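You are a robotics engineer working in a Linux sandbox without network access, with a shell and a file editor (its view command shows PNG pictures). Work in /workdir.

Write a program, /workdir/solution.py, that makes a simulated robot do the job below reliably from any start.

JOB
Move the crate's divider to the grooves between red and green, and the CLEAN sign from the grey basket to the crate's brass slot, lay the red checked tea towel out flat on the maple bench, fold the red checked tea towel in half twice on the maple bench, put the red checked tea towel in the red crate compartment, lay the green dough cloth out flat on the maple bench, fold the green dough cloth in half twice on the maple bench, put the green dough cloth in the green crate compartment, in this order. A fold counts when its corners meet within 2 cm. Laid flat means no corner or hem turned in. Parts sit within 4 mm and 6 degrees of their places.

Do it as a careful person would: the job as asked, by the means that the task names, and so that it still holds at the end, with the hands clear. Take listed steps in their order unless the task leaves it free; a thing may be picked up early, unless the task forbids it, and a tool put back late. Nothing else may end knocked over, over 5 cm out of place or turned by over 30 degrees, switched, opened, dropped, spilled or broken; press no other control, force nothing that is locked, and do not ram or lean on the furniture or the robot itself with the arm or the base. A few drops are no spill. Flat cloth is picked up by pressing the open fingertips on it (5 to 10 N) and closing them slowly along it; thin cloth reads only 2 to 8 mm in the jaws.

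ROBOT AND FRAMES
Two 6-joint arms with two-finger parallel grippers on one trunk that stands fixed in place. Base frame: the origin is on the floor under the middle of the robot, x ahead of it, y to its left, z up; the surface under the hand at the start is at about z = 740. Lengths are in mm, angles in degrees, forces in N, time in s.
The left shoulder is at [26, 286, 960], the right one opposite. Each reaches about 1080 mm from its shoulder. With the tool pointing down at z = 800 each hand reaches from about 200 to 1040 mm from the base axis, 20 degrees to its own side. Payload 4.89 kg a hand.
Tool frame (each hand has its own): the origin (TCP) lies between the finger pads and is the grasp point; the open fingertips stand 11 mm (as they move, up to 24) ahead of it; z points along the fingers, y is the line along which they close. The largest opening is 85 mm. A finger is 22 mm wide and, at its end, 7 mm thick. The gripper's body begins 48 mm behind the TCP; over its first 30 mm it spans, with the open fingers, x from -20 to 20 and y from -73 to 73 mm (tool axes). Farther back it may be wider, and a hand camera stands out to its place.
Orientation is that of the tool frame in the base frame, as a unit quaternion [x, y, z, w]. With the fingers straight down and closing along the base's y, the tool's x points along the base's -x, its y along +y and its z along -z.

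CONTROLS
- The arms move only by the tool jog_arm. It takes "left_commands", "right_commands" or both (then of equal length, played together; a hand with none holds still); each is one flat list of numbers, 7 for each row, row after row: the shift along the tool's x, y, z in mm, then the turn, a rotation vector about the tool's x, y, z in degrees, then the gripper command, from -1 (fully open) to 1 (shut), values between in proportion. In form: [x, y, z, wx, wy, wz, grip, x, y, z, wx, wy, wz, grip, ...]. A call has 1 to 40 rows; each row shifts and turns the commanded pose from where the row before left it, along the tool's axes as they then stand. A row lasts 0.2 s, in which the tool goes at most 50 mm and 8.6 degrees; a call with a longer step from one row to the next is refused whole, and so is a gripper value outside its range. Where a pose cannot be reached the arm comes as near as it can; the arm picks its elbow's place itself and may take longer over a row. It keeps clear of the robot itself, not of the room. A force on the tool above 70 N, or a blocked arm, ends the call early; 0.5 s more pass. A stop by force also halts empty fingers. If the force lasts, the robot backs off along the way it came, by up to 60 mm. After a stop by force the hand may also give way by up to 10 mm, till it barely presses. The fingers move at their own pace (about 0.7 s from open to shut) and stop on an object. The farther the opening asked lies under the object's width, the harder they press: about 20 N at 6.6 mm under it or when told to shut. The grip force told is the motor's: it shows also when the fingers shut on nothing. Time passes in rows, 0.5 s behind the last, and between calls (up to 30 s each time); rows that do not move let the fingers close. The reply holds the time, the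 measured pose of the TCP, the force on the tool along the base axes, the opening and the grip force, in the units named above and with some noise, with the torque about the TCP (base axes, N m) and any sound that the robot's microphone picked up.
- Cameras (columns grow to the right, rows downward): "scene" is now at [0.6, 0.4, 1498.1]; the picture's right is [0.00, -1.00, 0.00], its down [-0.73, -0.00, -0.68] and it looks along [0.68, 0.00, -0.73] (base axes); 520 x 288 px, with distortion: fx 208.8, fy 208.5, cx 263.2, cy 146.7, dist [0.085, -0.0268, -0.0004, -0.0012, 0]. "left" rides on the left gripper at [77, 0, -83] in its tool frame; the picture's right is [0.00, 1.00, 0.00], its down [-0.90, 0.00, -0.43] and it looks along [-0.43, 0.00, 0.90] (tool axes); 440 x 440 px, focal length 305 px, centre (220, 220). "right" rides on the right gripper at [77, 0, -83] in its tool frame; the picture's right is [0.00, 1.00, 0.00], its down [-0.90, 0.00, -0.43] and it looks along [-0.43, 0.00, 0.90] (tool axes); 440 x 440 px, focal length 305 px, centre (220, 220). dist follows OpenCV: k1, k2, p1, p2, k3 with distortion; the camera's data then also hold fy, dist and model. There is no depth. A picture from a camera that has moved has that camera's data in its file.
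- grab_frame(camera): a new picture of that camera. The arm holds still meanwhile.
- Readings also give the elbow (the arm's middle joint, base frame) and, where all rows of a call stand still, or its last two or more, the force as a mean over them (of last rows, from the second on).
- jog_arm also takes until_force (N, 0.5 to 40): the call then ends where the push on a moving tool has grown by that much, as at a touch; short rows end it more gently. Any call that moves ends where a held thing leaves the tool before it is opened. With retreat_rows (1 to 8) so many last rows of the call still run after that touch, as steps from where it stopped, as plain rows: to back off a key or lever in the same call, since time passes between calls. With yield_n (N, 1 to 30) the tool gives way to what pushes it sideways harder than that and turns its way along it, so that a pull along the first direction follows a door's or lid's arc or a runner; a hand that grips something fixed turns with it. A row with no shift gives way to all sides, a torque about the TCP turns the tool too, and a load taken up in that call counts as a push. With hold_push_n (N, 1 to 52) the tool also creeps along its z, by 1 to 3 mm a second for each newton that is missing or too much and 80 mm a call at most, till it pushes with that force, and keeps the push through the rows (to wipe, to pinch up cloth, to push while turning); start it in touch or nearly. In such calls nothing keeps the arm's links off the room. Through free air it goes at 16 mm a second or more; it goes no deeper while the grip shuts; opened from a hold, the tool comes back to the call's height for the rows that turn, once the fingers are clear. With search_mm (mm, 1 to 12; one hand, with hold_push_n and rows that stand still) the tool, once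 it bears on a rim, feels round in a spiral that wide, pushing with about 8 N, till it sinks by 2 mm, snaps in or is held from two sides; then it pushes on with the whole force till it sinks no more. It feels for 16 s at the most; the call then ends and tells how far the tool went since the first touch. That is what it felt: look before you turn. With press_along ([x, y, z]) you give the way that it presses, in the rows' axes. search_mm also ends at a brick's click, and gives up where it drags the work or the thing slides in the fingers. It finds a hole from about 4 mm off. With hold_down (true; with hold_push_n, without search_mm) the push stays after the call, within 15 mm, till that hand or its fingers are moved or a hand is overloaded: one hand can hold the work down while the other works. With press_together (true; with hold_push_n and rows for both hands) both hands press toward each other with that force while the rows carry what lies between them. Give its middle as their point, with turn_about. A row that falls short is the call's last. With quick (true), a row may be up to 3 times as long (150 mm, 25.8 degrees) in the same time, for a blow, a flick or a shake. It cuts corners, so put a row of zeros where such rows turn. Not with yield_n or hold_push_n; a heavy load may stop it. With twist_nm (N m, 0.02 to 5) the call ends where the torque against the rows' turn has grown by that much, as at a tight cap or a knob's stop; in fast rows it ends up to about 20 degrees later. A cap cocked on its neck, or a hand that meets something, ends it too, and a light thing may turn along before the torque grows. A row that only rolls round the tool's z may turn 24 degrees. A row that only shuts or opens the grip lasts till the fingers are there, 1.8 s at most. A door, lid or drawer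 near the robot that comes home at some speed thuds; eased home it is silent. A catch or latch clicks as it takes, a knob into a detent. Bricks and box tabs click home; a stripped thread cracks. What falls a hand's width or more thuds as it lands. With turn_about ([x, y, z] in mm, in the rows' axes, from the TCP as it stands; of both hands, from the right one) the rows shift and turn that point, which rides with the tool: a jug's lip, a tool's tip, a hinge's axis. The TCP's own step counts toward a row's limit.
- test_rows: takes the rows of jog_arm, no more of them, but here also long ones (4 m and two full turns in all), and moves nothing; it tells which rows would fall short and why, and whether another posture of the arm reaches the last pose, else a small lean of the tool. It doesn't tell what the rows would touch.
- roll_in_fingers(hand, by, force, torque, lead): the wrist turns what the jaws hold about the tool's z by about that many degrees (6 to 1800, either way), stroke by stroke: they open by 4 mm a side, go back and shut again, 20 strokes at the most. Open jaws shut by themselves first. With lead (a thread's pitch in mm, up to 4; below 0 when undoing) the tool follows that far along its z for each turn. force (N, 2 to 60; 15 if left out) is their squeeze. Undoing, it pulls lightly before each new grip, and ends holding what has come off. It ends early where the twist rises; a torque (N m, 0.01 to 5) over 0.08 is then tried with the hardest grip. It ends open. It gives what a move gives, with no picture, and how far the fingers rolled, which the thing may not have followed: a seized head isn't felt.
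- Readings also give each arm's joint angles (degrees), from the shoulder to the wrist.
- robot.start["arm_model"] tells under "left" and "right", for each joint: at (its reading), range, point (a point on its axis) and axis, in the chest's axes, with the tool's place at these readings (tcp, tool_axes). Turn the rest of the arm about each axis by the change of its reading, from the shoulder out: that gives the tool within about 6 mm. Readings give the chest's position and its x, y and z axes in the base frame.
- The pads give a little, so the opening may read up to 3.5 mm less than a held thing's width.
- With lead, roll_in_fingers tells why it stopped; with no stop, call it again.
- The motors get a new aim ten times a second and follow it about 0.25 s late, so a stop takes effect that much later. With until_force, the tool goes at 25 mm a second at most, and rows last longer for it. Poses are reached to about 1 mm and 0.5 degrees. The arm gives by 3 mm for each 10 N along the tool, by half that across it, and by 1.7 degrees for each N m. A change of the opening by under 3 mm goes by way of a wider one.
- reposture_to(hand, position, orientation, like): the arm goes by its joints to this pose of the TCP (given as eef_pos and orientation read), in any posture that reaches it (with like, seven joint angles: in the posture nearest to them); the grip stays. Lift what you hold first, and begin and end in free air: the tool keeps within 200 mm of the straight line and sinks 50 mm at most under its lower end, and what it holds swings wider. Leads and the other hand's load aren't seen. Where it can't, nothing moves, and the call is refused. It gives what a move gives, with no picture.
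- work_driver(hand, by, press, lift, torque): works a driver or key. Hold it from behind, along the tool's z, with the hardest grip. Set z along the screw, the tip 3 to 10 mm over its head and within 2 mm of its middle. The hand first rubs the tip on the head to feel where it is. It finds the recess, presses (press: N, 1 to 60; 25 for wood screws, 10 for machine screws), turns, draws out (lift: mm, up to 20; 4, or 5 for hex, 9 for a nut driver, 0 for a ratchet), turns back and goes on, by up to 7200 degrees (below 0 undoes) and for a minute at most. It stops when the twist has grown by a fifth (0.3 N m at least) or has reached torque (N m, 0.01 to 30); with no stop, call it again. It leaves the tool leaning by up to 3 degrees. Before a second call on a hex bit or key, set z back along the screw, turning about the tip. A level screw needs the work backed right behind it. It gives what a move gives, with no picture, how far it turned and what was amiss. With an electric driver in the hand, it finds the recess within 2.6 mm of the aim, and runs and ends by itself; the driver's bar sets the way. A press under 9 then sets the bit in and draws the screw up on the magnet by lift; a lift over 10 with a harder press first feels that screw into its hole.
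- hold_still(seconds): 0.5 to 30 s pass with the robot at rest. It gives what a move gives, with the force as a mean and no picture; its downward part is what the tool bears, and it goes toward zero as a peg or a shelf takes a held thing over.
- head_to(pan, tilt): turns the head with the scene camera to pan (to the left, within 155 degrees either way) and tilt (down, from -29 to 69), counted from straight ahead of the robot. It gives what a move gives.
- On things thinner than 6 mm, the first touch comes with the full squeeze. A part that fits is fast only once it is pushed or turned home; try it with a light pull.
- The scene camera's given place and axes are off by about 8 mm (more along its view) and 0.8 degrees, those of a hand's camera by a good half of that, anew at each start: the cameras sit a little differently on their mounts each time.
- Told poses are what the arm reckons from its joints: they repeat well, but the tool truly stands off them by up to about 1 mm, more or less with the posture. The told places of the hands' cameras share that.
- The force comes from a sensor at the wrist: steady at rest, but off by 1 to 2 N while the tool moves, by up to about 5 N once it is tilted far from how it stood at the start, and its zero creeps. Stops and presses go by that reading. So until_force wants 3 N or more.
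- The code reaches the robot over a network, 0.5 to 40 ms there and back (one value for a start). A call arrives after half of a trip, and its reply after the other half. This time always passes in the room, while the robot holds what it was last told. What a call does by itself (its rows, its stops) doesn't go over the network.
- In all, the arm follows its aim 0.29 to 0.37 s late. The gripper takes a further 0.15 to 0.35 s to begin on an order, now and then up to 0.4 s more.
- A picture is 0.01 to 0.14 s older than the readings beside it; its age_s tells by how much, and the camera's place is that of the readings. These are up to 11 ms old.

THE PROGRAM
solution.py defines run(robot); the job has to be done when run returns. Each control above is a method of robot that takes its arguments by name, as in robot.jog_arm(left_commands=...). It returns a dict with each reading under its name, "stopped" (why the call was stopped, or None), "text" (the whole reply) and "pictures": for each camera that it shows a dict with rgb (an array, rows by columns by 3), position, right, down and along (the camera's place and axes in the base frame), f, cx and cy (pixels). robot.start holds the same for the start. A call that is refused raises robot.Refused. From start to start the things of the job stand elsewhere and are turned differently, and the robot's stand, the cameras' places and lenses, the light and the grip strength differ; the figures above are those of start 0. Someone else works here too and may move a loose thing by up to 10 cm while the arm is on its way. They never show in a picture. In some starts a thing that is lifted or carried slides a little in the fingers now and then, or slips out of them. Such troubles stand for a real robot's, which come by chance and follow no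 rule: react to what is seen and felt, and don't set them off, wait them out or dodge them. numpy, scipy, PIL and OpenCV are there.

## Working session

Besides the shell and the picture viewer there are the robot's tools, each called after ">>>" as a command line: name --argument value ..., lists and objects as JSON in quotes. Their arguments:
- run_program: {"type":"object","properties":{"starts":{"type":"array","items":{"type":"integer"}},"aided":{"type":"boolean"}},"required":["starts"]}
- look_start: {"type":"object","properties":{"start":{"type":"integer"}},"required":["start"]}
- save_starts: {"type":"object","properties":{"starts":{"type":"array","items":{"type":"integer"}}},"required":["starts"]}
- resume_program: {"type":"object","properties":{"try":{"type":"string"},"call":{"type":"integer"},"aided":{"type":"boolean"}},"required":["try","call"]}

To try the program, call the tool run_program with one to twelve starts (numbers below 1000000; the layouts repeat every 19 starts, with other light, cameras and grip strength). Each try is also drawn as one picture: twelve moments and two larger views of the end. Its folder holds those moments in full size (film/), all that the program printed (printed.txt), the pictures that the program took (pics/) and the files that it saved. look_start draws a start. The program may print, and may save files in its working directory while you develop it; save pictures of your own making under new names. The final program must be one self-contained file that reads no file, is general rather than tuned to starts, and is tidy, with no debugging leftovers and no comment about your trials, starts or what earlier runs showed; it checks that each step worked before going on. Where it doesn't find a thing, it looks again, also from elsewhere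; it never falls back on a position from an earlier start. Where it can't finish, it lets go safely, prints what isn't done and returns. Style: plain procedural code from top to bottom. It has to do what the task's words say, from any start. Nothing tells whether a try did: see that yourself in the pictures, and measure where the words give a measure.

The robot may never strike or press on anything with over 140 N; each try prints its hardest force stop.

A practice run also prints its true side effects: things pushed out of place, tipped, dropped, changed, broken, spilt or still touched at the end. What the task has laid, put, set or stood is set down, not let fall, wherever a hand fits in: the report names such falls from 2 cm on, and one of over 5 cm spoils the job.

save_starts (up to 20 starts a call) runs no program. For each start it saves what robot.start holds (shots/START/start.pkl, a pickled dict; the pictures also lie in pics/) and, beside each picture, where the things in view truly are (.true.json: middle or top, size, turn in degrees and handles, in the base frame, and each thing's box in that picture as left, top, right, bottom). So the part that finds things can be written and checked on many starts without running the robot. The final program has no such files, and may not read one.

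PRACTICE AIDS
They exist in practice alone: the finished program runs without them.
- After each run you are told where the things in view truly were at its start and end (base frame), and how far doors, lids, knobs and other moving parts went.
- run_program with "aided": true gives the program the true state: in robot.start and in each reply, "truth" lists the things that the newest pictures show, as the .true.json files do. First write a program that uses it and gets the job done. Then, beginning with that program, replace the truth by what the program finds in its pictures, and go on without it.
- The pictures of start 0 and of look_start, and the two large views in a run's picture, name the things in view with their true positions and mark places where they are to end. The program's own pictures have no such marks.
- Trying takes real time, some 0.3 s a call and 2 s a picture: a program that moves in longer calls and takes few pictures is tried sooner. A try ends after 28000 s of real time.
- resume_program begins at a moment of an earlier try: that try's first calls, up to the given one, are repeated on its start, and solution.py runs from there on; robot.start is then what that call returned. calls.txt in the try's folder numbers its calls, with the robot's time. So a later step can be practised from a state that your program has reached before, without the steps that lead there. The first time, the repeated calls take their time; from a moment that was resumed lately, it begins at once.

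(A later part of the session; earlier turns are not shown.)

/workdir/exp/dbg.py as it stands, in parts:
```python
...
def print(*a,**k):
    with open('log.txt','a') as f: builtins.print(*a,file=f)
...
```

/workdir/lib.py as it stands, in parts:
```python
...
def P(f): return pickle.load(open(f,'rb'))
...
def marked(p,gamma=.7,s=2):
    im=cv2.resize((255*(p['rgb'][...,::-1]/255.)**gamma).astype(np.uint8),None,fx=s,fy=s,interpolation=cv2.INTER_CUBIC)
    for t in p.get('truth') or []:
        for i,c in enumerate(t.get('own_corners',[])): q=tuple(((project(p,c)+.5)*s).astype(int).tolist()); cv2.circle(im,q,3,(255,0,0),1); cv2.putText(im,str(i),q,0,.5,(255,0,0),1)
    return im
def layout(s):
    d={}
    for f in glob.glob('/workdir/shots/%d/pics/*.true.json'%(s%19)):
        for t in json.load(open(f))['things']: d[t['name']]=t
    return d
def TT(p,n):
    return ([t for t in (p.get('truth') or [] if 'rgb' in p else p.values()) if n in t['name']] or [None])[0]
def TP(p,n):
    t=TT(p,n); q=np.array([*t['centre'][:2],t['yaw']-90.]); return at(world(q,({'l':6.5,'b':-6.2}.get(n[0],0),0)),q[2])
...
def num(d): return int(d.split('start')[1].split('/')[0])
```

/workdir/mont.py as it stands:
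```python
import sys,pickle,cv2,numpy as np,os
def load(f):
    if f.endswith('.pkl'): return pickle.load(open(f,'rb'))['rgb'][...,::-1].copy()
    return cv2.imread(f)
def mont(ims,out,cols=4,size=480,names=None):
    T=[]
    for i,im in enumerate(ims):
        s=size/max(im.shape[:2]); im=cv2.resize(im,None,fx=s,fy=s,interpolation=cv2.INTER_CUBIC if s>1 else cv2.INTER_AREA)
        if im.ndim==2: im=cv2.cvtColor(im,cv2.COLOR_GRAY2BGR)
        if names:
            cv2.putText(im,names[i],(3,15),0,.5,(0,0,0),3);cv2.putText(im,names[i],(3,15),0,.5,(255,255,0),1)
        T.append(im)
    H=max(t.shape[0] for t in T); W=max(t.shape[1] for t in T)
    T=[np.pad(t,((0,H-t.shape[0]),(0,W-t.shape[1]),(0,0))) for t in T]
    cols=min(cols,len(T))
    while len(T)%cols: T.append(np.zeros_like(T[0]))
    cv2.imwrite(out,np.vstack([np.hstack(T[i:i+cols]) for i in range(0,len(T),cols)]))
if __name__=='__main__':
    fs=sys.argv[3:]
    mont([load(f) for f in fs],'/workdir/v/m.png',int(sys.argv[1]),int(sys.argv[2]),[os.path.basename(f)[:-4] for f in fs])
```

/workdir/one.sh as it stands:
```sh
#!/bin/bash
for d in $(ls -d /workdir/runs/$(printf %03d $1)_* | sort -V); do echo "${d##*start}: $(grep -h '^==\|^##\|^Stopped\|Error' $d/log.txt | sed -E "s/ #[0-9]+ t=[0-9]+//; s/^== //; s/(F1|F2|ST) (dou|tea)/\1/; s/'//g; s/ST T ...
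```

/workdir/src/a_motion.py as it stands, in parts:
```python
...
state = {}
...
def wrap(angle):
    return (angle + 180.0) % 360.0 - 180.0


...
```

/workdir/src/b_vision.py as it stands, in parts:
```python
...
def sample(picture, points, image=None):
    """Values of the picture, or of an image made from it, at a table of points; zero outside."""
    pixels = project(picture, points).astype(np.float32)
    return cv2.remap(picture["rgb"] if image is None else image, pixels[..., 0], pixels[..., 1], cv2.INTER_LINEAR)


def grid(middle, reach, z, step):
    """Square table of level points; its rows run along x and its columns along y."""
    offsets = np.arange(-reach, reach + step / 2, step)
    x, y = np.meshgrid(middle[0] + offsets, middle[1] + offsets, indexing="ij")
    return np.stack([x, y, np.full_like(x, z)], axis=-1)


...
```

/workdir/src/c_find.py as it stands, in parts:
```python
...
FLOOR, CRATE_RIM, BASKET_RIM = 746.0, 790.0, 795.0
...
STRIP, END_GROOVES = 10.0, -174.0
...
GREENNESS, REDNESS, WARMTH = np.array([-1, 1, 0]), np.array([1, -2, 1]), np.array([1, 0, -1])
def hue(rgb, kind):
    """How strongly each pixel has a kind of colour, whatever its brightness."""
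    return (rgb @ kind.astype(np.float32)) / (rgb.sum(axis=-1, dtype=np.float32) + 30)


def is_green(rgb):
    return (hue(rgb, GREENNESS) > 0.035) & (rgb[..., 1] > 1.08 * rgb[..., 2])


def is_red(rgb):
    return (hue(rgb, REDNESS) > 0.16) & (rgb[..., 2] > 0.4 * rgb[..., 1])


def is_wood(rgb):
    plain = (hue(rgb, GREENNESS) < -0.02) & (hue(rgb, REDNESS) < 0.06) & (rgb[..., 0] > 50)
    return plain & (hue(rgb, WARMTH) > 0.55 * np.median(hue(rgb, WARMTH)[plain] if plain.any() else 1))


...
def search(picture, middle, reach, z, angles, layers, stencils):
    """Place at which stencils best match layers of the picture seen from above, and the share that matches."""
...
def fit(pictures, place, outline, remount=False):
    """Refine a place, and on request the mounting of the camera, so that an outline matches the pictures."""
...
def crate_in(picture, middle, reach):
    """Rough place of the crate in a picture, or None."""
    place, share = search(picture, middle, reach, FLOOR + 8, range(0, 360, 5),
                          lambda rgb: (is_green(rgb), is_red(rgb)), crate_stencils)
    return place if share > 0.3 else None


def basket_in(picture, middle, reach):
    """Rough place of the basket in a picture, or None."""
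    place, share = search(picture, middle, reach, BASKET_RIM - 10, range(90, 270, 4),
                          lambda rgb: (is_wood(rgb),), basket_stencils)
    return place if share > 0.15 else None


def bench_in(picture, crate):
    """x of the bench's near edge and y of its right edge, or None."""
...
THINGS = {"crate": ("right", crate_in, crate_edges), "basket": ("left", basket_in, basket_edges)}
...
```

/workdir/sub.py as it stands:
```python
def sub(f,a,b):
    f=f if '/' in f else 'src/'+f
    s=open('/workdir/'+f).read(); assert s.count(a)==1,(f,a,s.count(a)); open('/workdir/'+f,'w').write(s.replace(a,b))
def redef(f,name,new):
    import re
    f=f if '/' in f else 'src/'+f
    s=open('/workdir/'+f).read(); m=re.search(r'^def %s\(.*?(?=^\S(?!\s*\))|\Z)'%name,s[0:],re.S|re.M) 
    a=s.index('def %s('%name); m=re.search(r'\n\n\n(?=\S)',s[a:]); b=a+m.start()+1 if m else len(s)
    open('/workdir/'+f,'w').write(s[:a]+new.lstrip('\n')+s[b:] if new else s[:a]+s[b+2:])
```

```bash
cd /workdir; ./one.sh 59
```

```text
114: flat tea 79/37 100/10|F1 298 207 300 207 f(-2,0,-3) n(-8,4,0)|F2 149 213 149 219 f(-3,-1,-4) n(-1,6,1) tb(-5,-2,6) S 9|ST S12|flat dou 79/23 100/15|F1 283 139 285 133 f(-5,7,-1) n(-16,0,-15)|F2 137 140 135 145 f(-4,5,-2) n(1,-2,2) tb(2,0,5) S 9|ST S6|
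116: ## CRASH Traceback (most recent call last):|    raise RuntimeError("the crate and the basket cannot be measured")|RuntimeError: the crate and the basket cannot be measured|
117: flat tea 78/35 100/8|F1 292 205 300 212 f(0,4,-2) n(-10,11,0)|F2 150 211 147 223 f(-2,3,-3) n(-1,12,0) tb(2,2,4) S 12|ST S14|flat dou 79/29 100/12|F1 283 139 286 136 f(-6,12,-1) n(-15,7,-8)|F2 139 145 136 151 f(-8,10,-2) n(6,6,-1) tb(6,-6,4) S 16|ST S17|
118: flat tea 78/31 100/6|F1 298 208 300 210 f(-1,0,-4) n(-7,3,-1)|F2 142 214 142 215 f(-1,0,-4) n(-7,5,3) tb(-10,2,4) S 16|ST S15|flat dou 78/31 100/11|F1 282 139 286 136 f(-4,10,-1) n(-9,4,-12)|F2 139 139 139 144 f(-6,9,-2) n(0,2,6) tb(1,0,5) S 11|ST S9|
119: flat tea 79/27 99/10|F1 295 206 298 207 f(0,2,-3) n(-7,4,-9)|F2 149 208 151 222 f(-1,2,-2) n(-3,3,2) tb(-2,2,4) S 7|ST S8|flat dou 80/26 100/11|F1 279 138 284 138 f(-3,11,0) n(-7,1,-9)|F2 138 139 136 145 f(-4,9,-2) n(0,1,7) tb(-2,-2,6) S 12|ST S11|
120: flat tea 81/27 100/8|F1 298 208 300 210 f(0,1,-3) n(0,4,0)|F2 149 211 151 223 f(-1,1,-3) n(-5,5,3) tb(3,5,7) S 12|ST S11|flat dou 80/26 100/13|F1 283 139 285 135 f(-5,9,-1) n(-11,1,-9)|F2 137 140 136 145 f(-7,8,-2) n(3,1,4) tb(2,-4,4) S 12|ST S12|
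121: flat tea 82/27 100/9|F1 297 207 301 209 f(-1,0,-3) n(-5,5,-7)|F2 148 208 147 223 f(-3,-1,-3) n(0,7,2) tb(-2,4,4) S 11|ST S13|flat dou 84/27x 100/18|F1 281 139 283 136 f(-5,8,-1) n(-14,4,-18)|F2 139 141 132 145 f(-6,5,-1) n(2,2,2) tb(6,4,4) S 12|ST S11|
123: flat tea 72/32 100/8 100/8|F1 298 210 297 209 f(-5,5,-3) n(-4,7,-1)|F2 150 222 139 221 f(-4,5,-2) n(-3,6,6) tb(2,-12,4) S 18|peel True [2.3] |peel True [1.7] xxxx|flat tea 96/18 96/19 100/9 100/7|F1 298 208 300 211 f(0,3,-1) n(-1,10,-4)|F2 151 219 142 222 f(-1,3,-2) n(-2,11,9) tb(4,-6,6) S 14|## CRASH Traceback (most recent call last):|    if state[reply][clock]>400 and not r and lee<20: raise RuntimeError(time cap)|RuntimeError: time cap|
125: flat tea 78/31 100/7|F1 297 208 301 209 f(1,1,-3) n(-10,1,-1)|F2 148 210 147 219 f(-2,1,-3) n(2,2,1) tb(-1,0,3) S 5|ST S9|flat dou 80/28 100/12|F1 281 139 286 135 f(-4,13,-1) n(-9,2,-3)|F2 135 144 136 146 f(-2,12,-1) n(-1,0,2) tb(4,-7,4) S 14|ST S15|
127: flat tea 79/33 100/8|F1 300 208 301 207 f(-2,0,-3) n(-7,1,-1)|F2 143 210 144 213 f(-2,-1,-4) n(-2,2,2) tb(-4,-2,6) S 10|ST S10|flat dou 78/29x 99/15|F1 276 141 279 135 f(0,9,0) n(-6,-6,-10)|F2 141 147 132 145 f(-1,7,-1) n(-3,-7,6) tb(2,-6,4) S 15|## CRASH Traceback (most recent call last):|    if state[reply][clock]>400 and not r and lee<20: raise RuntimeError(time cap)|RuntimeError: time cap|
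129: flat tea 79/28 100/8|F1 297 208 301 210 f(0,3,-3) n(-4,5,-3)|F2 148 212 153 221 f(-2,1,-2) n(-3,4,1) tb(-4,2,4) S 8|ST S10|flat dou 80/25 100/14|F1 277 142 286 138 f(-5,14,0) n(-8,5,-14)|F2 136 139 128 150 f(-4,13,-2) n(-2,6,3) tb(7,-2,2) S 15|ST S12|
131: flat tea 75/49 100/9|F1 298 207 301 210 f(0,-2,-2) n(-3,3,-2)|F2 140 212 144 218 f(-1,-2,-2) n(-5,3,4) tb(-4,2,4) S 10|ST S11|flat dou 75/23 100/12|F1 280 141 283 136 f(-3,12,-1) n(-8,1,-9)|F2 139 142 132 145 f(-4,11,-1) n(0,-1,3) tb(3,-6,4) S 14|ST S13|
```

```bash
cd /workdir && cp -r src old/src_059; cat src/b_vision.py src/c_find.py; cat runs/059_start116/log.txt; ls runs/059_start116
```

```text
# ---------------------------------------------------------------- cameras

def lens(picture):
    matrix = np.array([[picture["f"], 0, picture["cx"]], [0, picture.get("fy", picture["f"]), picture["cy"]], [0, 0, 1]])
    return matrix, np.array(picture.get("dist", np.zeros(5)), float)


def axes_of(picture):
    return np.array([picture["right"], picture["down"], picture["along"]], float).T


def project(picture, points):
    """Pixels at which points of the base frame show; far outside the picture for those behind it."""
    seen = (np.asarray(points, float) - picture["position"]) @ axes_of(picture)
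    matrix, (k1, k2, p1, p2, k3) = lens(picture)
    depth = np.maximum(seen[..., 2], 1e-3)
    x, y = seen[..., 0] / depth, seen[..., 1] / depth
    r = np.minimum(x * x + y * y, 2.6)
    swell = 1 + r * (k1 + r * (k2 + r * k3))
    x, y = x * swell + 2 * p1 * x * y + p2 * (r + 2 * x * x), y * swell + p1 * (r + 2 * y * y) + 2 * p2 * x * y
    pixels = np.stack([x * matrix[0, 0] + matrix[0, 2], y * matrix[1, 1] + matrix[1, 2]], axis=-1) - 0.5
    return np.where(seen[..., 2:] > 1, np.clip(pixels, -1e4, 1e4), -1e4)


def rays(picture, pixels):
    flat = cv2.undistortPoints(np.reshape(np.asarray(pixels, float) + 0.5, (-1, 1, 2)), *lens(picture))[:, 0]
    return np.column_stack([flat, np.ones(len(flat))]) @ axes_of(picture).T


def on_level(picture, pixels, z):
    """Places (x, y) at height z that show at these pixels."""
    out = rays(picture, pixels)
    return np.array(picture["position"][:2]) + out[:, :2] * (z - picture["position"][2]) / np.minimum(out[:, 2:], -1e-3)


def sample(picture, points, image=None):
    """Values of the picture, or of an image made from it, at a table of points; zero outside."""
    pixels = project(picture, points).astype(np.float32)
    return cv2.remap(picture["rgb"] if image is None else image, pixels[..., 0], pixels[..., 1], cv2.INTER_LINEAR)


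def grid(middle, reach, z, step):
    """Square table of level points; its rows run along x and its columns along y."""
    offsets = np.arange(-reach, reach + step / 2, step)
    x, y = np.meshgrid(middle[0] + offsets, middle[1] + offsets, indexing="ij")
    return np.stack([x, y, np.full_like(x, z)], axis=-1)


def remounted(picture, error):
    """The picture with its camera shifted and turned in its own axes."""
    axes = axes_of(picture)
    right, down, along = (axes @ turn(error[3:])).T
    return {**picture, "position": picture["position"] + axes @ error[:3], "right": right, "down": down, "along": along}


def photo(camera):
    return remounted(state["robot"].grab_frame(camera=camera)["pictures"][camera], state["mounts"][camera])


def viewpoint(hand, target, distance, swing=0.0):
    """Pose from which a hand's camera sees a point clear of the fingers, as steeply as the arm allows."""
    outward = bearing(hand, target)
    yaw = outward + swing
    for tilt in range(0, 61, 5):
        orientation = leaning(tilt, outward) @ tool(yaw, -17)
        position = target - orientation @ (CAMERA + distance * unit([-0.29, 0, 0.96]))
        if spare(hand, position, orientation) > 12:
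            break
    return position, orientation


def look(hand, target, distance, swing=0.0):
    travel({hand: viewpoint(hand, target, distance, swing)}, OPEN, rest=2)
    return photo(hand)


# ---------------------------------------------------------------- finding the bench, the crate and the basket
# A place is (x, y, heading). The crate's lies between the middle grooves and points to the green end;
# the basket's lies in its middle and points to the sign's pocket.

FLOOR, CRATE_RIM, BASKET_RIM = 746.0, 790.0, 795.0
RED, GREEN = -1, 1
CRATE_ENDS = {RED: 200.0, GREEN: 176.0}
CRATE_SIDE = 122.0
CRATE_WALL = 7.0
BASKET_HALF = np.array([192.3, 117.5])
STRIP, END_GROOVES = 10.0, -174.0
SLOT, POCKET = 188.5, 199.2
DIVIDER_HALF, DIVIDER_TOP, SIGN_TOP = 120.5, 812.0, 816.0
GREENNESS, REDNESS, WARMTH = np.array([-1, 1, 0]), np.array([1, -2, 1]), np.array([1, 0, -1])


def hue(rgb, kind):
    """How strongly each pixel has a kind of colour, whatever its brightness."""
    return (rgb @ kind.astype(np.float32)) / (rgb.sum(axis=-1, dtype=np.float32) + 30)


def is_green(rgb):
    return (hue(rgb, GREENNESS) > 0.035) & (rgb[..., 1] > 1.08 * rgb[..., 2])


def is_red(rgb):
    return (hue(rgb, REDNESS) > 0.16) & (rgb[..., 2] > 0.4 * rgb[..., 1])


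def is_wood(rgb):
    plain = (hue(rgb, GREENNESS) < -0.02) & (hue(rgb, REDNESS) < 0.06) & (rgb[..., 0] > 50)
    return plain & (hue(rgb, WARMTH) > 0.55 * np.median(hue(rgb, WARMTH)[plain] if plain.any() else 1))


def within(points, half):
    return (np.abs(points) < half).all(axis=-1)


def search(picture, middle, reach, z, angles, layers, stencils):
    """Place at which stencils best match layers of the picture seen from above, and the share that matches."""
    table = grid(middle, reach + 270, z, 6)
    seen = [layer.astype(np.float32) for layer in layers(sample(picture, table))]
    best = (-np.inf, None)
    for angle in angles:
        shapes = [shape.astype(np.float32) for shape in
                  stencils(local(np.array([0, 0, angle]), grid((0, 0), 270, z, 6)[..., :2]))]
        score = sum(cv2.matchTemplate(layer, shape, cv2.TM_CCORR) for layer, shape in zip(seen, shapes))
        row, column = np.unravel_index(score.argmax(), score.shape)
        share = score.max() / sum(shape.clip(0).sum() for shape in shapes)
        if share > best[0]:
            best = (share, at(table[row + 45, column + 45], angle))
    return best[1], best[0]


def crate_stencils(points):
    inside = np.array([CRATE_ENDS[GREEN], CRATE_SIDE])
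    return [2.0 * (within(points, inside) & (side * points[..., 0] > 0)) - within(points, inside + 35)
            for side in (GREEN, RED)]


def basket_stencils(points):
    return [1.0 * within(points, BASKET_HALF + 22) - 2.0 * within(points, BASKET_HALF) + 0.9 * within(points, BASKET_HALF - 25)]


def crate_edges(eye):
    """Rows (u, v, z, outward u, outward v, colour) on the outlines of the painted floors, as seen from a place."""
    width = CRATE_SIDE
    rows = []
    for side, length in CRATE_ENDS.items():
        for v in np.arange(-108, 109, 6):
            if state["divider"] is None or side * state["divider"] < 50:
                rows.append((side * length, v, FLOOR if side * eye[0] < length else CRATE_RIM, side, 0, side))
            if state["divider"] == END_GROOVES or side * eye[0] > 25:
                rows.append((side * STRIP, v, FLOOR, -side, 0, side))
        for u, wall in itertools.product(np.arange(24, 150, 5), (1, -1)):
            rows.append((side * u, wall * width, FLOOR if wall * eye[1] < width else CRATE_RIM, 0, wall, side))
    return np.array([row for row in rows if row[5] == GREEN or not state["filled"]], float)


def basket_edges(eye):
    """Rows like those of the crate, on the outline of the basket's rim against the bench."""
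    length, width = BASKET_HALF
    rows = []
    for side in (1, -1):
        if side * eye[1] < width + 20:
            rows += [(u, side * width, BASKET_RIM, 0, side, 0) for u in np.arange(-160, 161, 8)]
        if side * eye[0] < length + 20:
            rows += [(side * length, v, BASKET_RIM, side, 0, 0) for v in np.arange(-88, 89, 4) if side < 0 or abs(v) > 44]
    return np.array(rows, float)


def trace(picture, place, edges, span):
    """Those edges that show within a span of where a place puts them, and their pixels."""
    steps = np.linspace(-span - 4, span + 4, 81)
    lines = world(place, edges[:, None, :2] + edges[:, None, 3:5] * steps[:, None])
    lines = np.dstack([lines, np.repeat(edges[:, 2:3], len(steps), axis=1)])
    rgb = sample(picture, lines, picture["rgb"].astype(np.float32))
    colour = edges[:, 5:]
    light = rgb.sum(axis=-1).mean(axis=1, keepdims=True) + 30
    value = np.select([colour > 0, colour < 0], [rgb @ GREENNESS / light, rgb @ REDNESS / light], -hue(rgb, WARMTH))
    pitch = steps[1] - steps[0]
    fall = -ndimage.gaussian_filter1d(value, 1.5 / pitch, order=1, mode="nearest") / pitch
    peak = fall[:, 1:-1].argmax(axis=1) + 1
    before, top, after = (fall[np.arange(len(edges)), peak + k] for k in (-1, 0, 1))
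    offset = steps[peak] + pitch * np.clip((after - before) / (4 * top - 2 * before - 2 * after + 1e-9), -1, 1)
    good = (top > 0.012) & (np.abs(offset) < span) & (rgb.max(axis=-1).min(axis=1) > 5)
    found = np.column_stack([world(place, edges[:, :2] + edges[:, 3:5] * offset[:, None]), edges[:, 2]])
    return edges[good], project(picture, found[good])


def fit(pictures, place, outline, remount=False):
    """Refine a place, and on request the mounting of the camera, so that an outline matches the pictures."""
    def misses(values, traces):
        error = values[3:] if remount else np.zeros(6)
        parts = [error / [15, 15, 15, 1.5, 1.5, 1.5] * span / 3, (values[:3] - place) / 200]
        for picture, (edges, pixels) in zip(pictures, traces):
            if len(edges):
                points = local(values[:3], on_level(remounted(picture, error), pixels, edges[:, 2:3]))
                parts.append(((points - edges[:, :2]) * edges[:, 3:5]).sum(axis=1))
        return np.concatenate(parts)

    values = np.concatenate([place, np.zeros(6 * remount)])
    for span in (24, 14, 6, 3):
        seen = [remounted(picture, values[3:]) if remount else picture for picture in pictures]
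        models = [outline(local(values[:3], picture["position"][:2])) for picture in seen]
        traces = [trace(picture, values[:3], edges, span) for picture, edges in zip(seen, models)]
        values = optimize.least_squares(misses, values, args=(traces,), loss="cauchy", f_scale=span / 5).x
    shown = sum(within(project(picture, np.column_stack([world(values[:3], edges[:, :2]), edges[:, 2]])) - 220, 215).sum()
                for picture, edges in zip(seen, models))
    share = (np.abs(misses(values, traces)[9:]) < 2.5).sum() / max(shown, 80)
    return values[:3], values[3:], share


def crate_in(picture, middle, reach):
    """Rough place of the crate in a picture, or None."""
    place, share = search(picture, middle, reach, FLOOR + 8, range(0, 360, 5),
                          lambda rgb: (is_green(rgb), is_red(rgb)), crate_stencils)
    return place if share > 0.3 else None


def basket_in(picture, middle, reach):
    """Rough place of the basket in a picture, or None."""
    place, share = search(picture, middle, reach, BASKET_RIM - 10, range(90, 270, 4),
                          lambda rgb: (is_wood(rgb),), basket_stencils)
    return place if share > 0.15 else None


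def bench_in(picture, crate):
    """x of the bench's near edge and y of its right edge, or None."""
    table = grid((750, -100), 900, BENCH, 5)
    rgb = sample(picture, table)
    usual = np.median(rgb[130:170, 170:230], axis=(0, 1))
    wood = is_wood(rgb) & (rgb[..., 0] > 0.62 * usual[0]) & (hue(rgb, WARMTH) > 0.75 * hue(usual, WARMTH))
    wood |= within(local(crate, table[..., :2]), (215, 140))
    stencil = np.full((56, 136), -2.0, np.float32)
    stencil[16:, 16:] = 1
    score = cv2.matchTemplate(wood.astype(np.float32), stencil, cv2.TM_CCORR)[:140, :150]
    row, column = np.unravel_index(score.argmax(), score.shape)
    return table[row + 16, column + 16, :2] if score.max() > 0.25 * (stencil > 0).sum() else None


def near_edge_in(picture, middle):
    """x of the bench's near edge round about a place, or None."""
    table = grid(middle, 45, BENCH, 0.5)
    light = ndimage.gaussian_filter1d(np.median(sample(picture, table)[..., 0], axis=1), 3, order=1)
    return table[light.argmax(), 0, 0] if light.max() > 3 else None


def shows_red_end(picture, crate):
    """Whether the red floor shows behind the end grooves, so that the divider cannot stand in them."""
    band = [[at(world(crate, (END_GROOVES - u, v)), FLOOR) for v in range(-90, 91, 10)] for u in (8, 14)]
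    return (hue(sample(picture, np.array(band)), REDNESS) > 0.18).mean() > 0.4


THINGS = {"crate": ("right", crate_in, crate_edges), "basket": ("left", basket_in, basket_edges)}


def overview():
    """Rough places of the bench's corner, the crate and the basket, from the head's camera."""
    for pan, aside in ((None, 400), (0, 330), (-20, 450), (20, 450)):
        travel({hand: (at((600, side * aside), 1200), tool()) for hand, side in zip(HANDS, (1, -1))}, OPEN, rest=1)
        if pan is not None:
            state["robot"].head_to(pan=pan, tilt=48)
        picture = photo("scene")
        found = {"crate": crate_in(picture, (750, -100), 500), "basket": basket_in(picture, (650, 330), 330)}
        found["bench"] = None if found["crate"] is None else bench_in(picture, found["crate"])
        if all(place is not None for place in found.values()):
            return found
    raise RuntimeError("the " + " and the ".join(name for name in found if found[name] is None) + " cannot be seen")


def survey():
    """Find the bench, the crate and the basket, and learn from them how the hands' cameras sit."""
    for extra in (0, 60, 120):
        rough = overview()
        state["divider"] = END_GROOVES
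        pictures = {name: [] for name in THINGS}
        for yaw, distance, aside in ((-70, 510, 0), (0, 340, 100), (0, 340, -100), (70, 450, 0)):
            travel({hand: viewpoint(hand, at(rough[name][:2] + (aside, 0), 765), distance + extra, yaw)
                    for name, (hand, _, _) in THINGS.items()}, rest=2)
            for name, (hand, _, _) in THINGS.items():
                state["mounts"][hand] = np.zeros(6)
                pictures[name].append(photo(hand))
        shares = []
        for name, (hand, finder, outline) in THINGS.items():
            place = finder(pictures[name][0], rough[name], 130)
            state[name], state["mounts"][hand], share = fit(
                pictures[name], rough[name] if place is None else place, outline, remount=True)
            shares.append(share)
        if min(shares) > 0.8:
            state["bench"] = rough["bench"] + (state["crate"] - rough["crate"])[:2]
            state["homes"] = {name: state[name] for name in THINGS}
            return
    raise RuntimeError("the crate and the basket cannot be measured")


def find(name):
    """Look for the crate or the basket from above and note its place. Gives the picture."""
    hand, finder, outline = THINGS[name]
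    middle = state[name]
    for yaw, distance in ((0, 440), (50, 520), (-50, 500), (0, 480)):
        picture = look(hand, at(middle, 765), distance, yaw)
        place = finder(picture, middle, 150)
        if place is not None:
            place, _, share = fit([picture], place, outline)
            if share > 0.4 and gap(place[:2], middle[:2]) < 60:
                state[name] = place
                return picture
        middle = overview()[name] if place is None else place
    raise RuntimeError(f"the {name} cannot be found")
## CRASH Traceback (most recent call last):
  File "solution.py", line 1662, in run
    try: f(robot)
         ~^^^^^^^
  File "solution.py", line 1743, in run
    survey(); plan_room(); slide('crate',state['aside']['crate']); measure_edge()
    ~~~~~~^^
  File "solution.py", line 531, in survey
    raise RuntimeError("the crate and the basket cannot be measured")
RuntimeError: the crate and the basket cannot be measured

calls.txt
film
film.png
log.txt
p002_scene.pkl
p004_right.pkl
p005_left.pkl
p007_right.pkl
p008_left.pkl
p010_right.pkl
p011_left.pkl
p013_right.pkl
p014_left.pkl
p016_scene.pkl
p018_right.pkl
p019_left.pkl
p021_right.pkl
p022_left.pkl
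p024_right.pkl
p025_left.pkl
p027_right.pkl
p028_left.pkl
p030_scene.pkl
p032_right.pkl
p033_left.pkl
p035_right.pkl
p036_left.pkl
p038_right.pkl
p039_left.pkl
p041_right.pkl
p042_left.pkl
pics
printed.txt
solution.py
```

```bash
cd /workdir && cat > sv.py <<'EOF'
# sv.py dirs : survey shares
exec(open('/workdir/lib.py').read())
from multiprocessing import Pool
def one(d):
    fs=sorted(glob.glob(d+'/p*.pkl'))
    if len(fs)<9 or 'scene' not in fs[0] or 'scene' in fs[1]: return ''
    p=P(fs[0]); state.update(p['state']); state['divider']=END_GROOVES; state['filled']=False
    rough={"crate": crate_in(p,(750,-100),500),"basket": basket_in(p,(650,330),330)}; out=d.split('/')[-1]
    L=layout(num(d))
    for name,(hand,finder,outline) in THINGS.items():
        ps=[P(f) for f in fs[1:9] if hand in f]
        if rough[name] is None: out+=' NO '+name; continue
        place=finder(ps[0],rough[name],130)
        q,m,share=fit(ps,rough[name] if place is None else place,outline,remount=True)
        e=q-TP(L,'linen' if name=='crate' else 'basket'); e[2]=wrap(e[2])
        out+=' %s %.2f %s%s'%(name[0],share,e.round(1),'!' if place is None else '')
    return out
for r in Pool(8).map(one,sys.argv[1:]):
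    if r: print(r)
EOF
nproc; python3 sv.py runs/059_*; python3 - <<'EOF'
exec(open('/workdir/lib.py').read())
mont([marked(P(f),1,1) for f in sorted(glob.glob('runs/059_start116/p*.pkl'))[:9]],'/workdir/v/m.png',5,330)
EOF
```

```text
2
059_start114 c 0.98 [-0.3  0.2  0.6] b 0.94 [-0.  -0.2 -0.3]
059_start116 c 0.99 [-0.2 -0.5 -0.5] b 0.07 [-144.3 -272.9  -91.5]!
059_start117 c 0.99 [ 0.4 -0.6  0.2] b 0.98 [-0.4 -0.   0.3]
059_start118 c 1.00 [-0.3  1.2 -0.1] b 0.98 [ 0.9  0.6 -0. ]
059_start119 c 0.99 [ 0.3  0.4 -0.1] b 1.00 [-1.3  1.   0. ]
059_start120 c 0.98 [-0.4  0.1 -0.5] b 0.96 [-0.2 -0.8  0.3]
059_start121 c 1.00 [-0.2 -1.9  0.2] b 0.98 [-0.3 -0.5 -0.4]
059_start123 c 0.98 [-1.4 -0.4  0.6] b 0.97 [1.  0.8 0.4]
059_start125 c 1.00 [1.  1.5 0.3] b 0.97 [ 0.2  0.3 -0.2]
059_start127 c 0.99 [ 0.2 -1.6  0. ] b 0.98 [ 1.  -0.1 -0.3]
059_start129 c 0.98 [-1.6 -0.1 -0.2] b 0.97 [ 0.2 -1.1  0.3]
059_start131 c 0.98 [0.5 0.3 0.1] b 0.99 [-1.3  0.4 -0.2]
```

View /workdir/v/m.png

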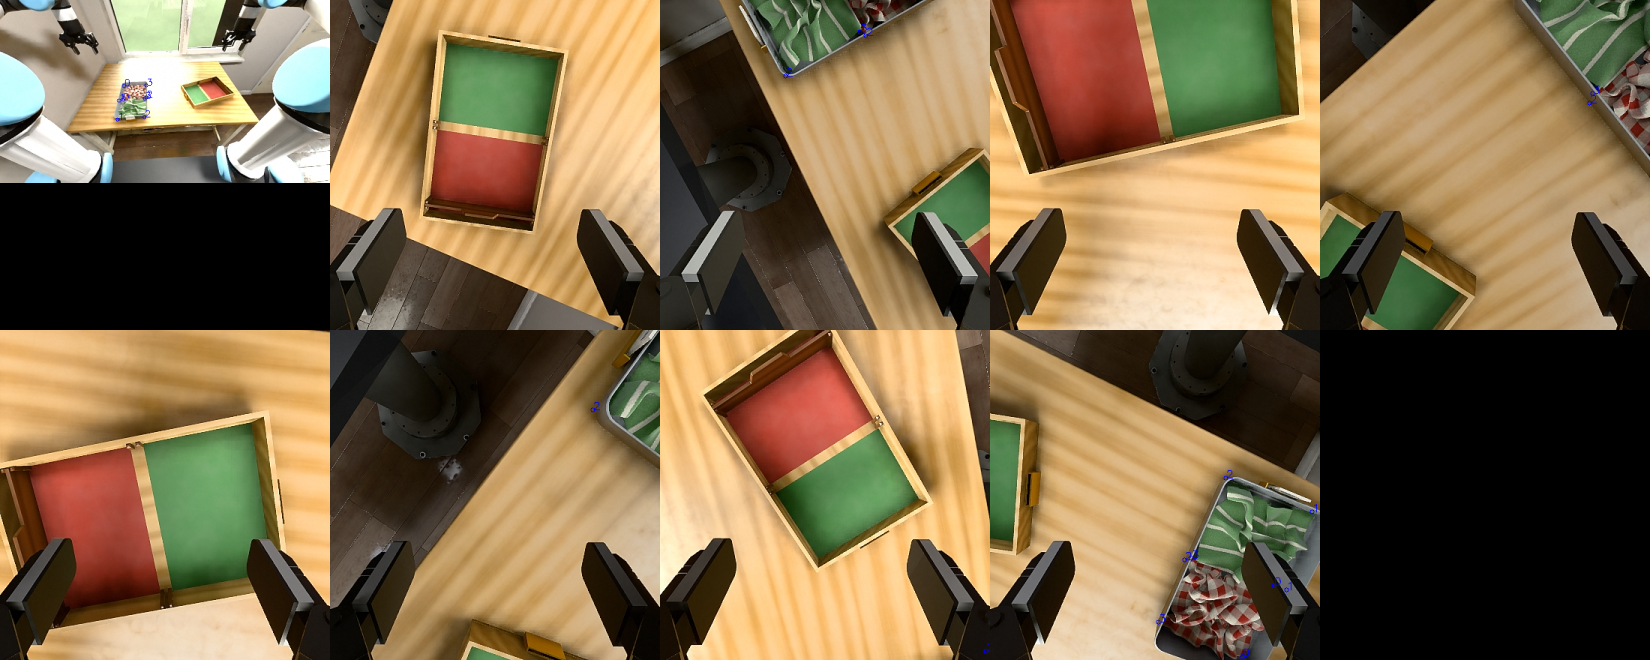

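```bash
cd /workdir && python3 - <<'EOF'
exec(open('/workdir/lib.py').read())
S={}
for d in sorted(glob.glob('runs/0[2-9]*_start*')):
    fs=sorted(glob.glob(d+'/p00*scene.pkl'))
    if fs:
        p=P(fs[0])
        if 'overview' in p.get('who',[]) or 'survey' in p.get('who',[]) or num(d) not in S: S[num(d)]={k:p[k] for k in p if k not in('state','truth','poses')}
print(len(S)); pickle.dump(S,open('scenes.pkl','wb'))
p=S[116]; t=grid((650,130),600,785,3); rgb=sample(p,t)
ims=[cv2.resize(p['rgb'][60:230,150:400,::-1],None,fx=2,fy=2),rgb[::-1,::-1,::-1].copy()]+[np.dstack([is_wood(rgb),is_green(rgb),is_red(rgb)])[::-1,::-1].astype(np.uint8)*255]
mont(ims,'/workdir/v/m.png',3,500)
print(search(p,(650,330),330,785,range(90,270,4),lambda rgb:(is_wood(rgb),),basket_stencils),search(p,(630,256),30,785,range(170,200,4),lambda rgb:(is_wood(rgb),),basket_stencils))
EOF
```

```text
113
(array([482.,   0.,  90.]), np.float32(0.37019944)) (array([618., 256., 186.]), np.float32(0.30691358))
```

View /workdir/v/m.png

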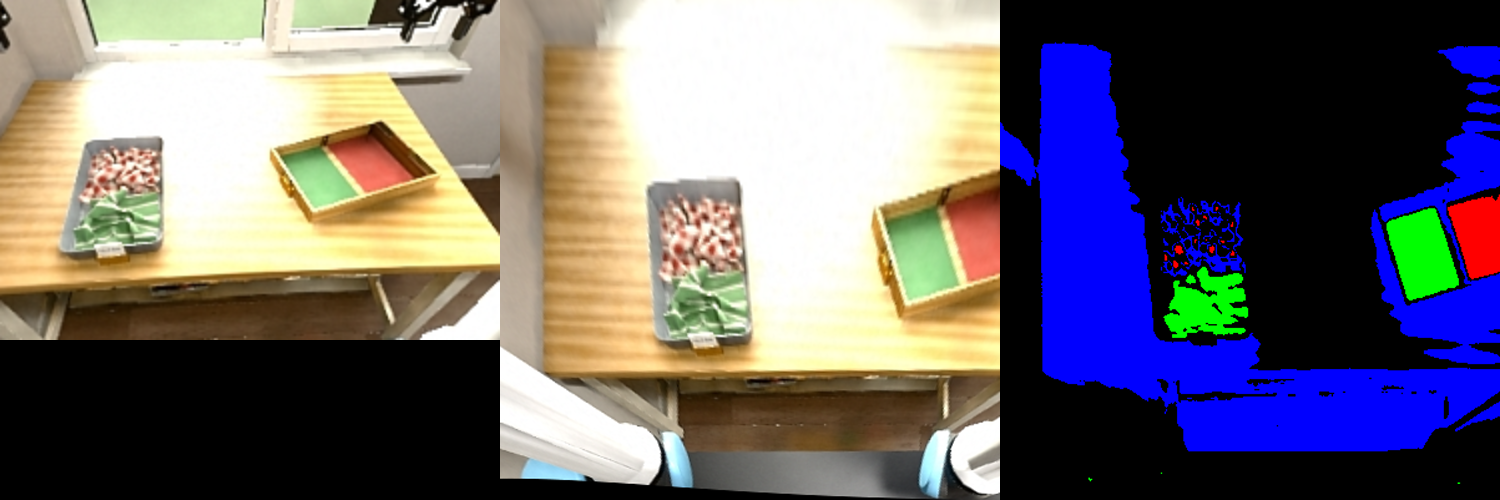

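>>> save_starts --starts '[220,221,222,223,224,225,226,227,228,229,230,231,232,233,234,235,236,237,238,239]'

```text
shots/220: start.pkl, pics/000_scene.true.json, pics/000_right.true.json, pics/000_left.true.json
shots/221: start.pkl, pics/000_scene.true.json, pics/000_right.true.json, pics/000_left.true.json
shots/222: start.pkl, pics/000_scene.true.json, pics/000_right.true.json, pics/000_left.true.json
shots/223: start.pkl, pics/000_scene.true.json, pics/000_right.true.json, pics/000_left.true.json
shots/224: start.pkl, pics/000_scene.true.json, pics/000_right.true.json, pics/000_left.true.json
shots/225: start.pkl, pics/000_scene.true.json, pics/000_right.true.json, pics/000_left.true.json
shots/226: start.pkl, pics/000_scene.true.json, pics/000_right.true.json, pics/000_left.true.json
shots/227: start.pkl, pics/000_scene.true.json, pics/000_right.true.json, pics/000_left.true.json
shots/228: start.pkl, pics/000_scene.true.json, pics/000_right.true.json, pics/000_left.true.json
shots/229: start.pkl, pics/000_scene.true.json, pics/000_right.true.json, pics/000_left.true.json
shots/230: start.pkl, pics/000_scene.true.json, pics/000_right.true.json, pics/000_left.true.json
shots/231: start.pkl, pics/000_scene.true.json, pics/000_right.true.json, pics/000_left.true.json
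shots/232: start.pkl, pics/000_scene.true.json, pics/000_right.true.json, pics/000_left.true.json
shots/233: start.pkl, pics/000_scene.true.json, pics/000_right.true.json, pics/000_left.true.json
shots/234: start.pkl, pics/000_scene.true.json, pics/000_right.true.json, pics/000_left.true.json
shots/235: start.pkl, pics/000_scene.true.json, pics/000_right.true.json, pics/000_left.true.json
shots/236: start.pkl, pics/000_scene.true.json, pics/000_right.true.json, pics/000_left.true.json
shots/237: start.pkl, pics/000_scene.true.json, pics/000_right.true.json, pics/000_left.true.json
shots/238: start.pkl, pics/000_scene.true.json, pics/000_right.true.json, pics/000_left.true.json
shots/239: start.pkl, pics/000_scene.true.json, pics/000_right.true.json, pics/000_left.true.json
```

```bash
cd /workdir && cat > /tmp/ed.py <<'EOF'
from sub import *
redef('src/c_find.py','is_wood','''def is_wood(rgb):
    """Where wood shows, or glare on it."""
    plain = (hue(rgb, GREENNESS) < -0.02) & (hue(rgb, REDNESS) < 0.06) & (rgb[..., 0] > 50)
    usual = np.median(hue(rgb, WARMTH)[plain] if plain.any() else 1)
    return plain & (hue(rgb, WARMTH) > 0.55 * usual) | (rgb[..., :2].min(axis=-1) > 215) & (rgb[..., 0] > 243)
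''')
EOF
PYTHONPATH=/workdir python3 /tmp/ed.py; cat > ov.py <<'EOF'
exec(open('/workdir/lib.py').read())
from multiprocessing import Pool
S=P('scenes.pkl')
for s in map(int,os.listdir('shots')):
    if s not in S and len(sys.argv)>1: S[s]=P('shots/%d/start.pkl'%s)['pictures']['scene']
def one(s):
    p=S[s]; L=layout(s)
    c,cs=search(p,(750,-100),500,FLOOR+8,range(0,360,5),lambda rgb:(is_green(rgb),is_red(rgb)),crate_stencils)
    b,bs=search(p,(650,330),330,BASKET_RIM-10,range(90,270,4),lambda rgb:(is_wood(rgb),),basket_stencils)
    e=bench_in(p,c); t=TT(L,'bench'); m=t.get('centre') or t.get('top'); sz=sorted(t['size'][:2])
    ce=c-TP(L,'linen'); be=b-TP(L,'basket')
    return [s,cs*100,np.hypot(*ce[:2]),abs(wrap(ce[2])),bs*100,np.hypot(*be[:2]),abs(wrap(be[2])),*((e-ce[:2]-(m[0]-sz[0]/2,m[1]-sz[1]/2)) if e is not None else (999,999))]
R=np.array(Pool(2).map(one,sorted(S)))
print(np.percentile(R,(0,5,50,95,100),axis=0).round())
print(R[(R[:,1]<40)|(R[:,2]>45)|(R[:,3]>10)|(R[:,4]<35)|(R[:,5]>45)|(R[:,6]>9)|(abs(R[:,7])>22)|(abs(R[:,8])>40)].round())
EOF
time python3 ov.py all
```

```text
[[  0.  35.   1.   0.  39.   1.   0. -36. -19.]
 [  7.  57.   4.   0.  48.   4.   0. -24. -14.]
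 [ 78.  67.  16.   4.  67.  13.   1.  -8.  -4.]
 [232.  76.  41.   9.  78.  35.   3.   7.  11.]
 [239.  81.  47.  14.  81.  48.   4.  22.  22.]]
[[ 11.  67.   9.   9.  58.  10.   0. -27. -19.]
 [ 14.  64.  30.  11.  50.  19.   0. -16.   2.]
 [ 25.  72.  43.   3.  81.  48.   1.   3. -13.]
 [ 26.  35.  22.  14.  53.  11.   0. -11.  18.]
 [ 50.  64.  24.   1.  50.  13.   1. -25.   3.]
 [ 67.  80.  42.   2.  75.  33.   0. -24.  -4.]
 [ 71.  65.   4.  11.  60.   1.   0.  -8.   4.]
 [ 80.  75.  20.   0.  47.  16.   4. -29. -10.]
 [ 82.  78.  29.   2.  59.  47.   1. -14.  -7.]
 [ 83.  55.   8.  14.  69.  13.   0. -10.   6.]
 [ 87.  55.  47.   9.  53.  18.   4.  22.   5.]
 [104.  74.  16.   3.  57.  10.   3. -25.  -4.]
 [109.  64.   9.  11.  48.  16.   0.  -9.   8.]
 [110.  59.  40.   5.  56.   7.   2. -36.  -6.]
 [118.  75.  12.   0.  76.  17.   0. -26. -11.]
 [125.  66.  19.   4.  54.  17.   0. -29.  -5.]]
real	0m29.318s
user	0m52.268s
sys	0m1.521s
```

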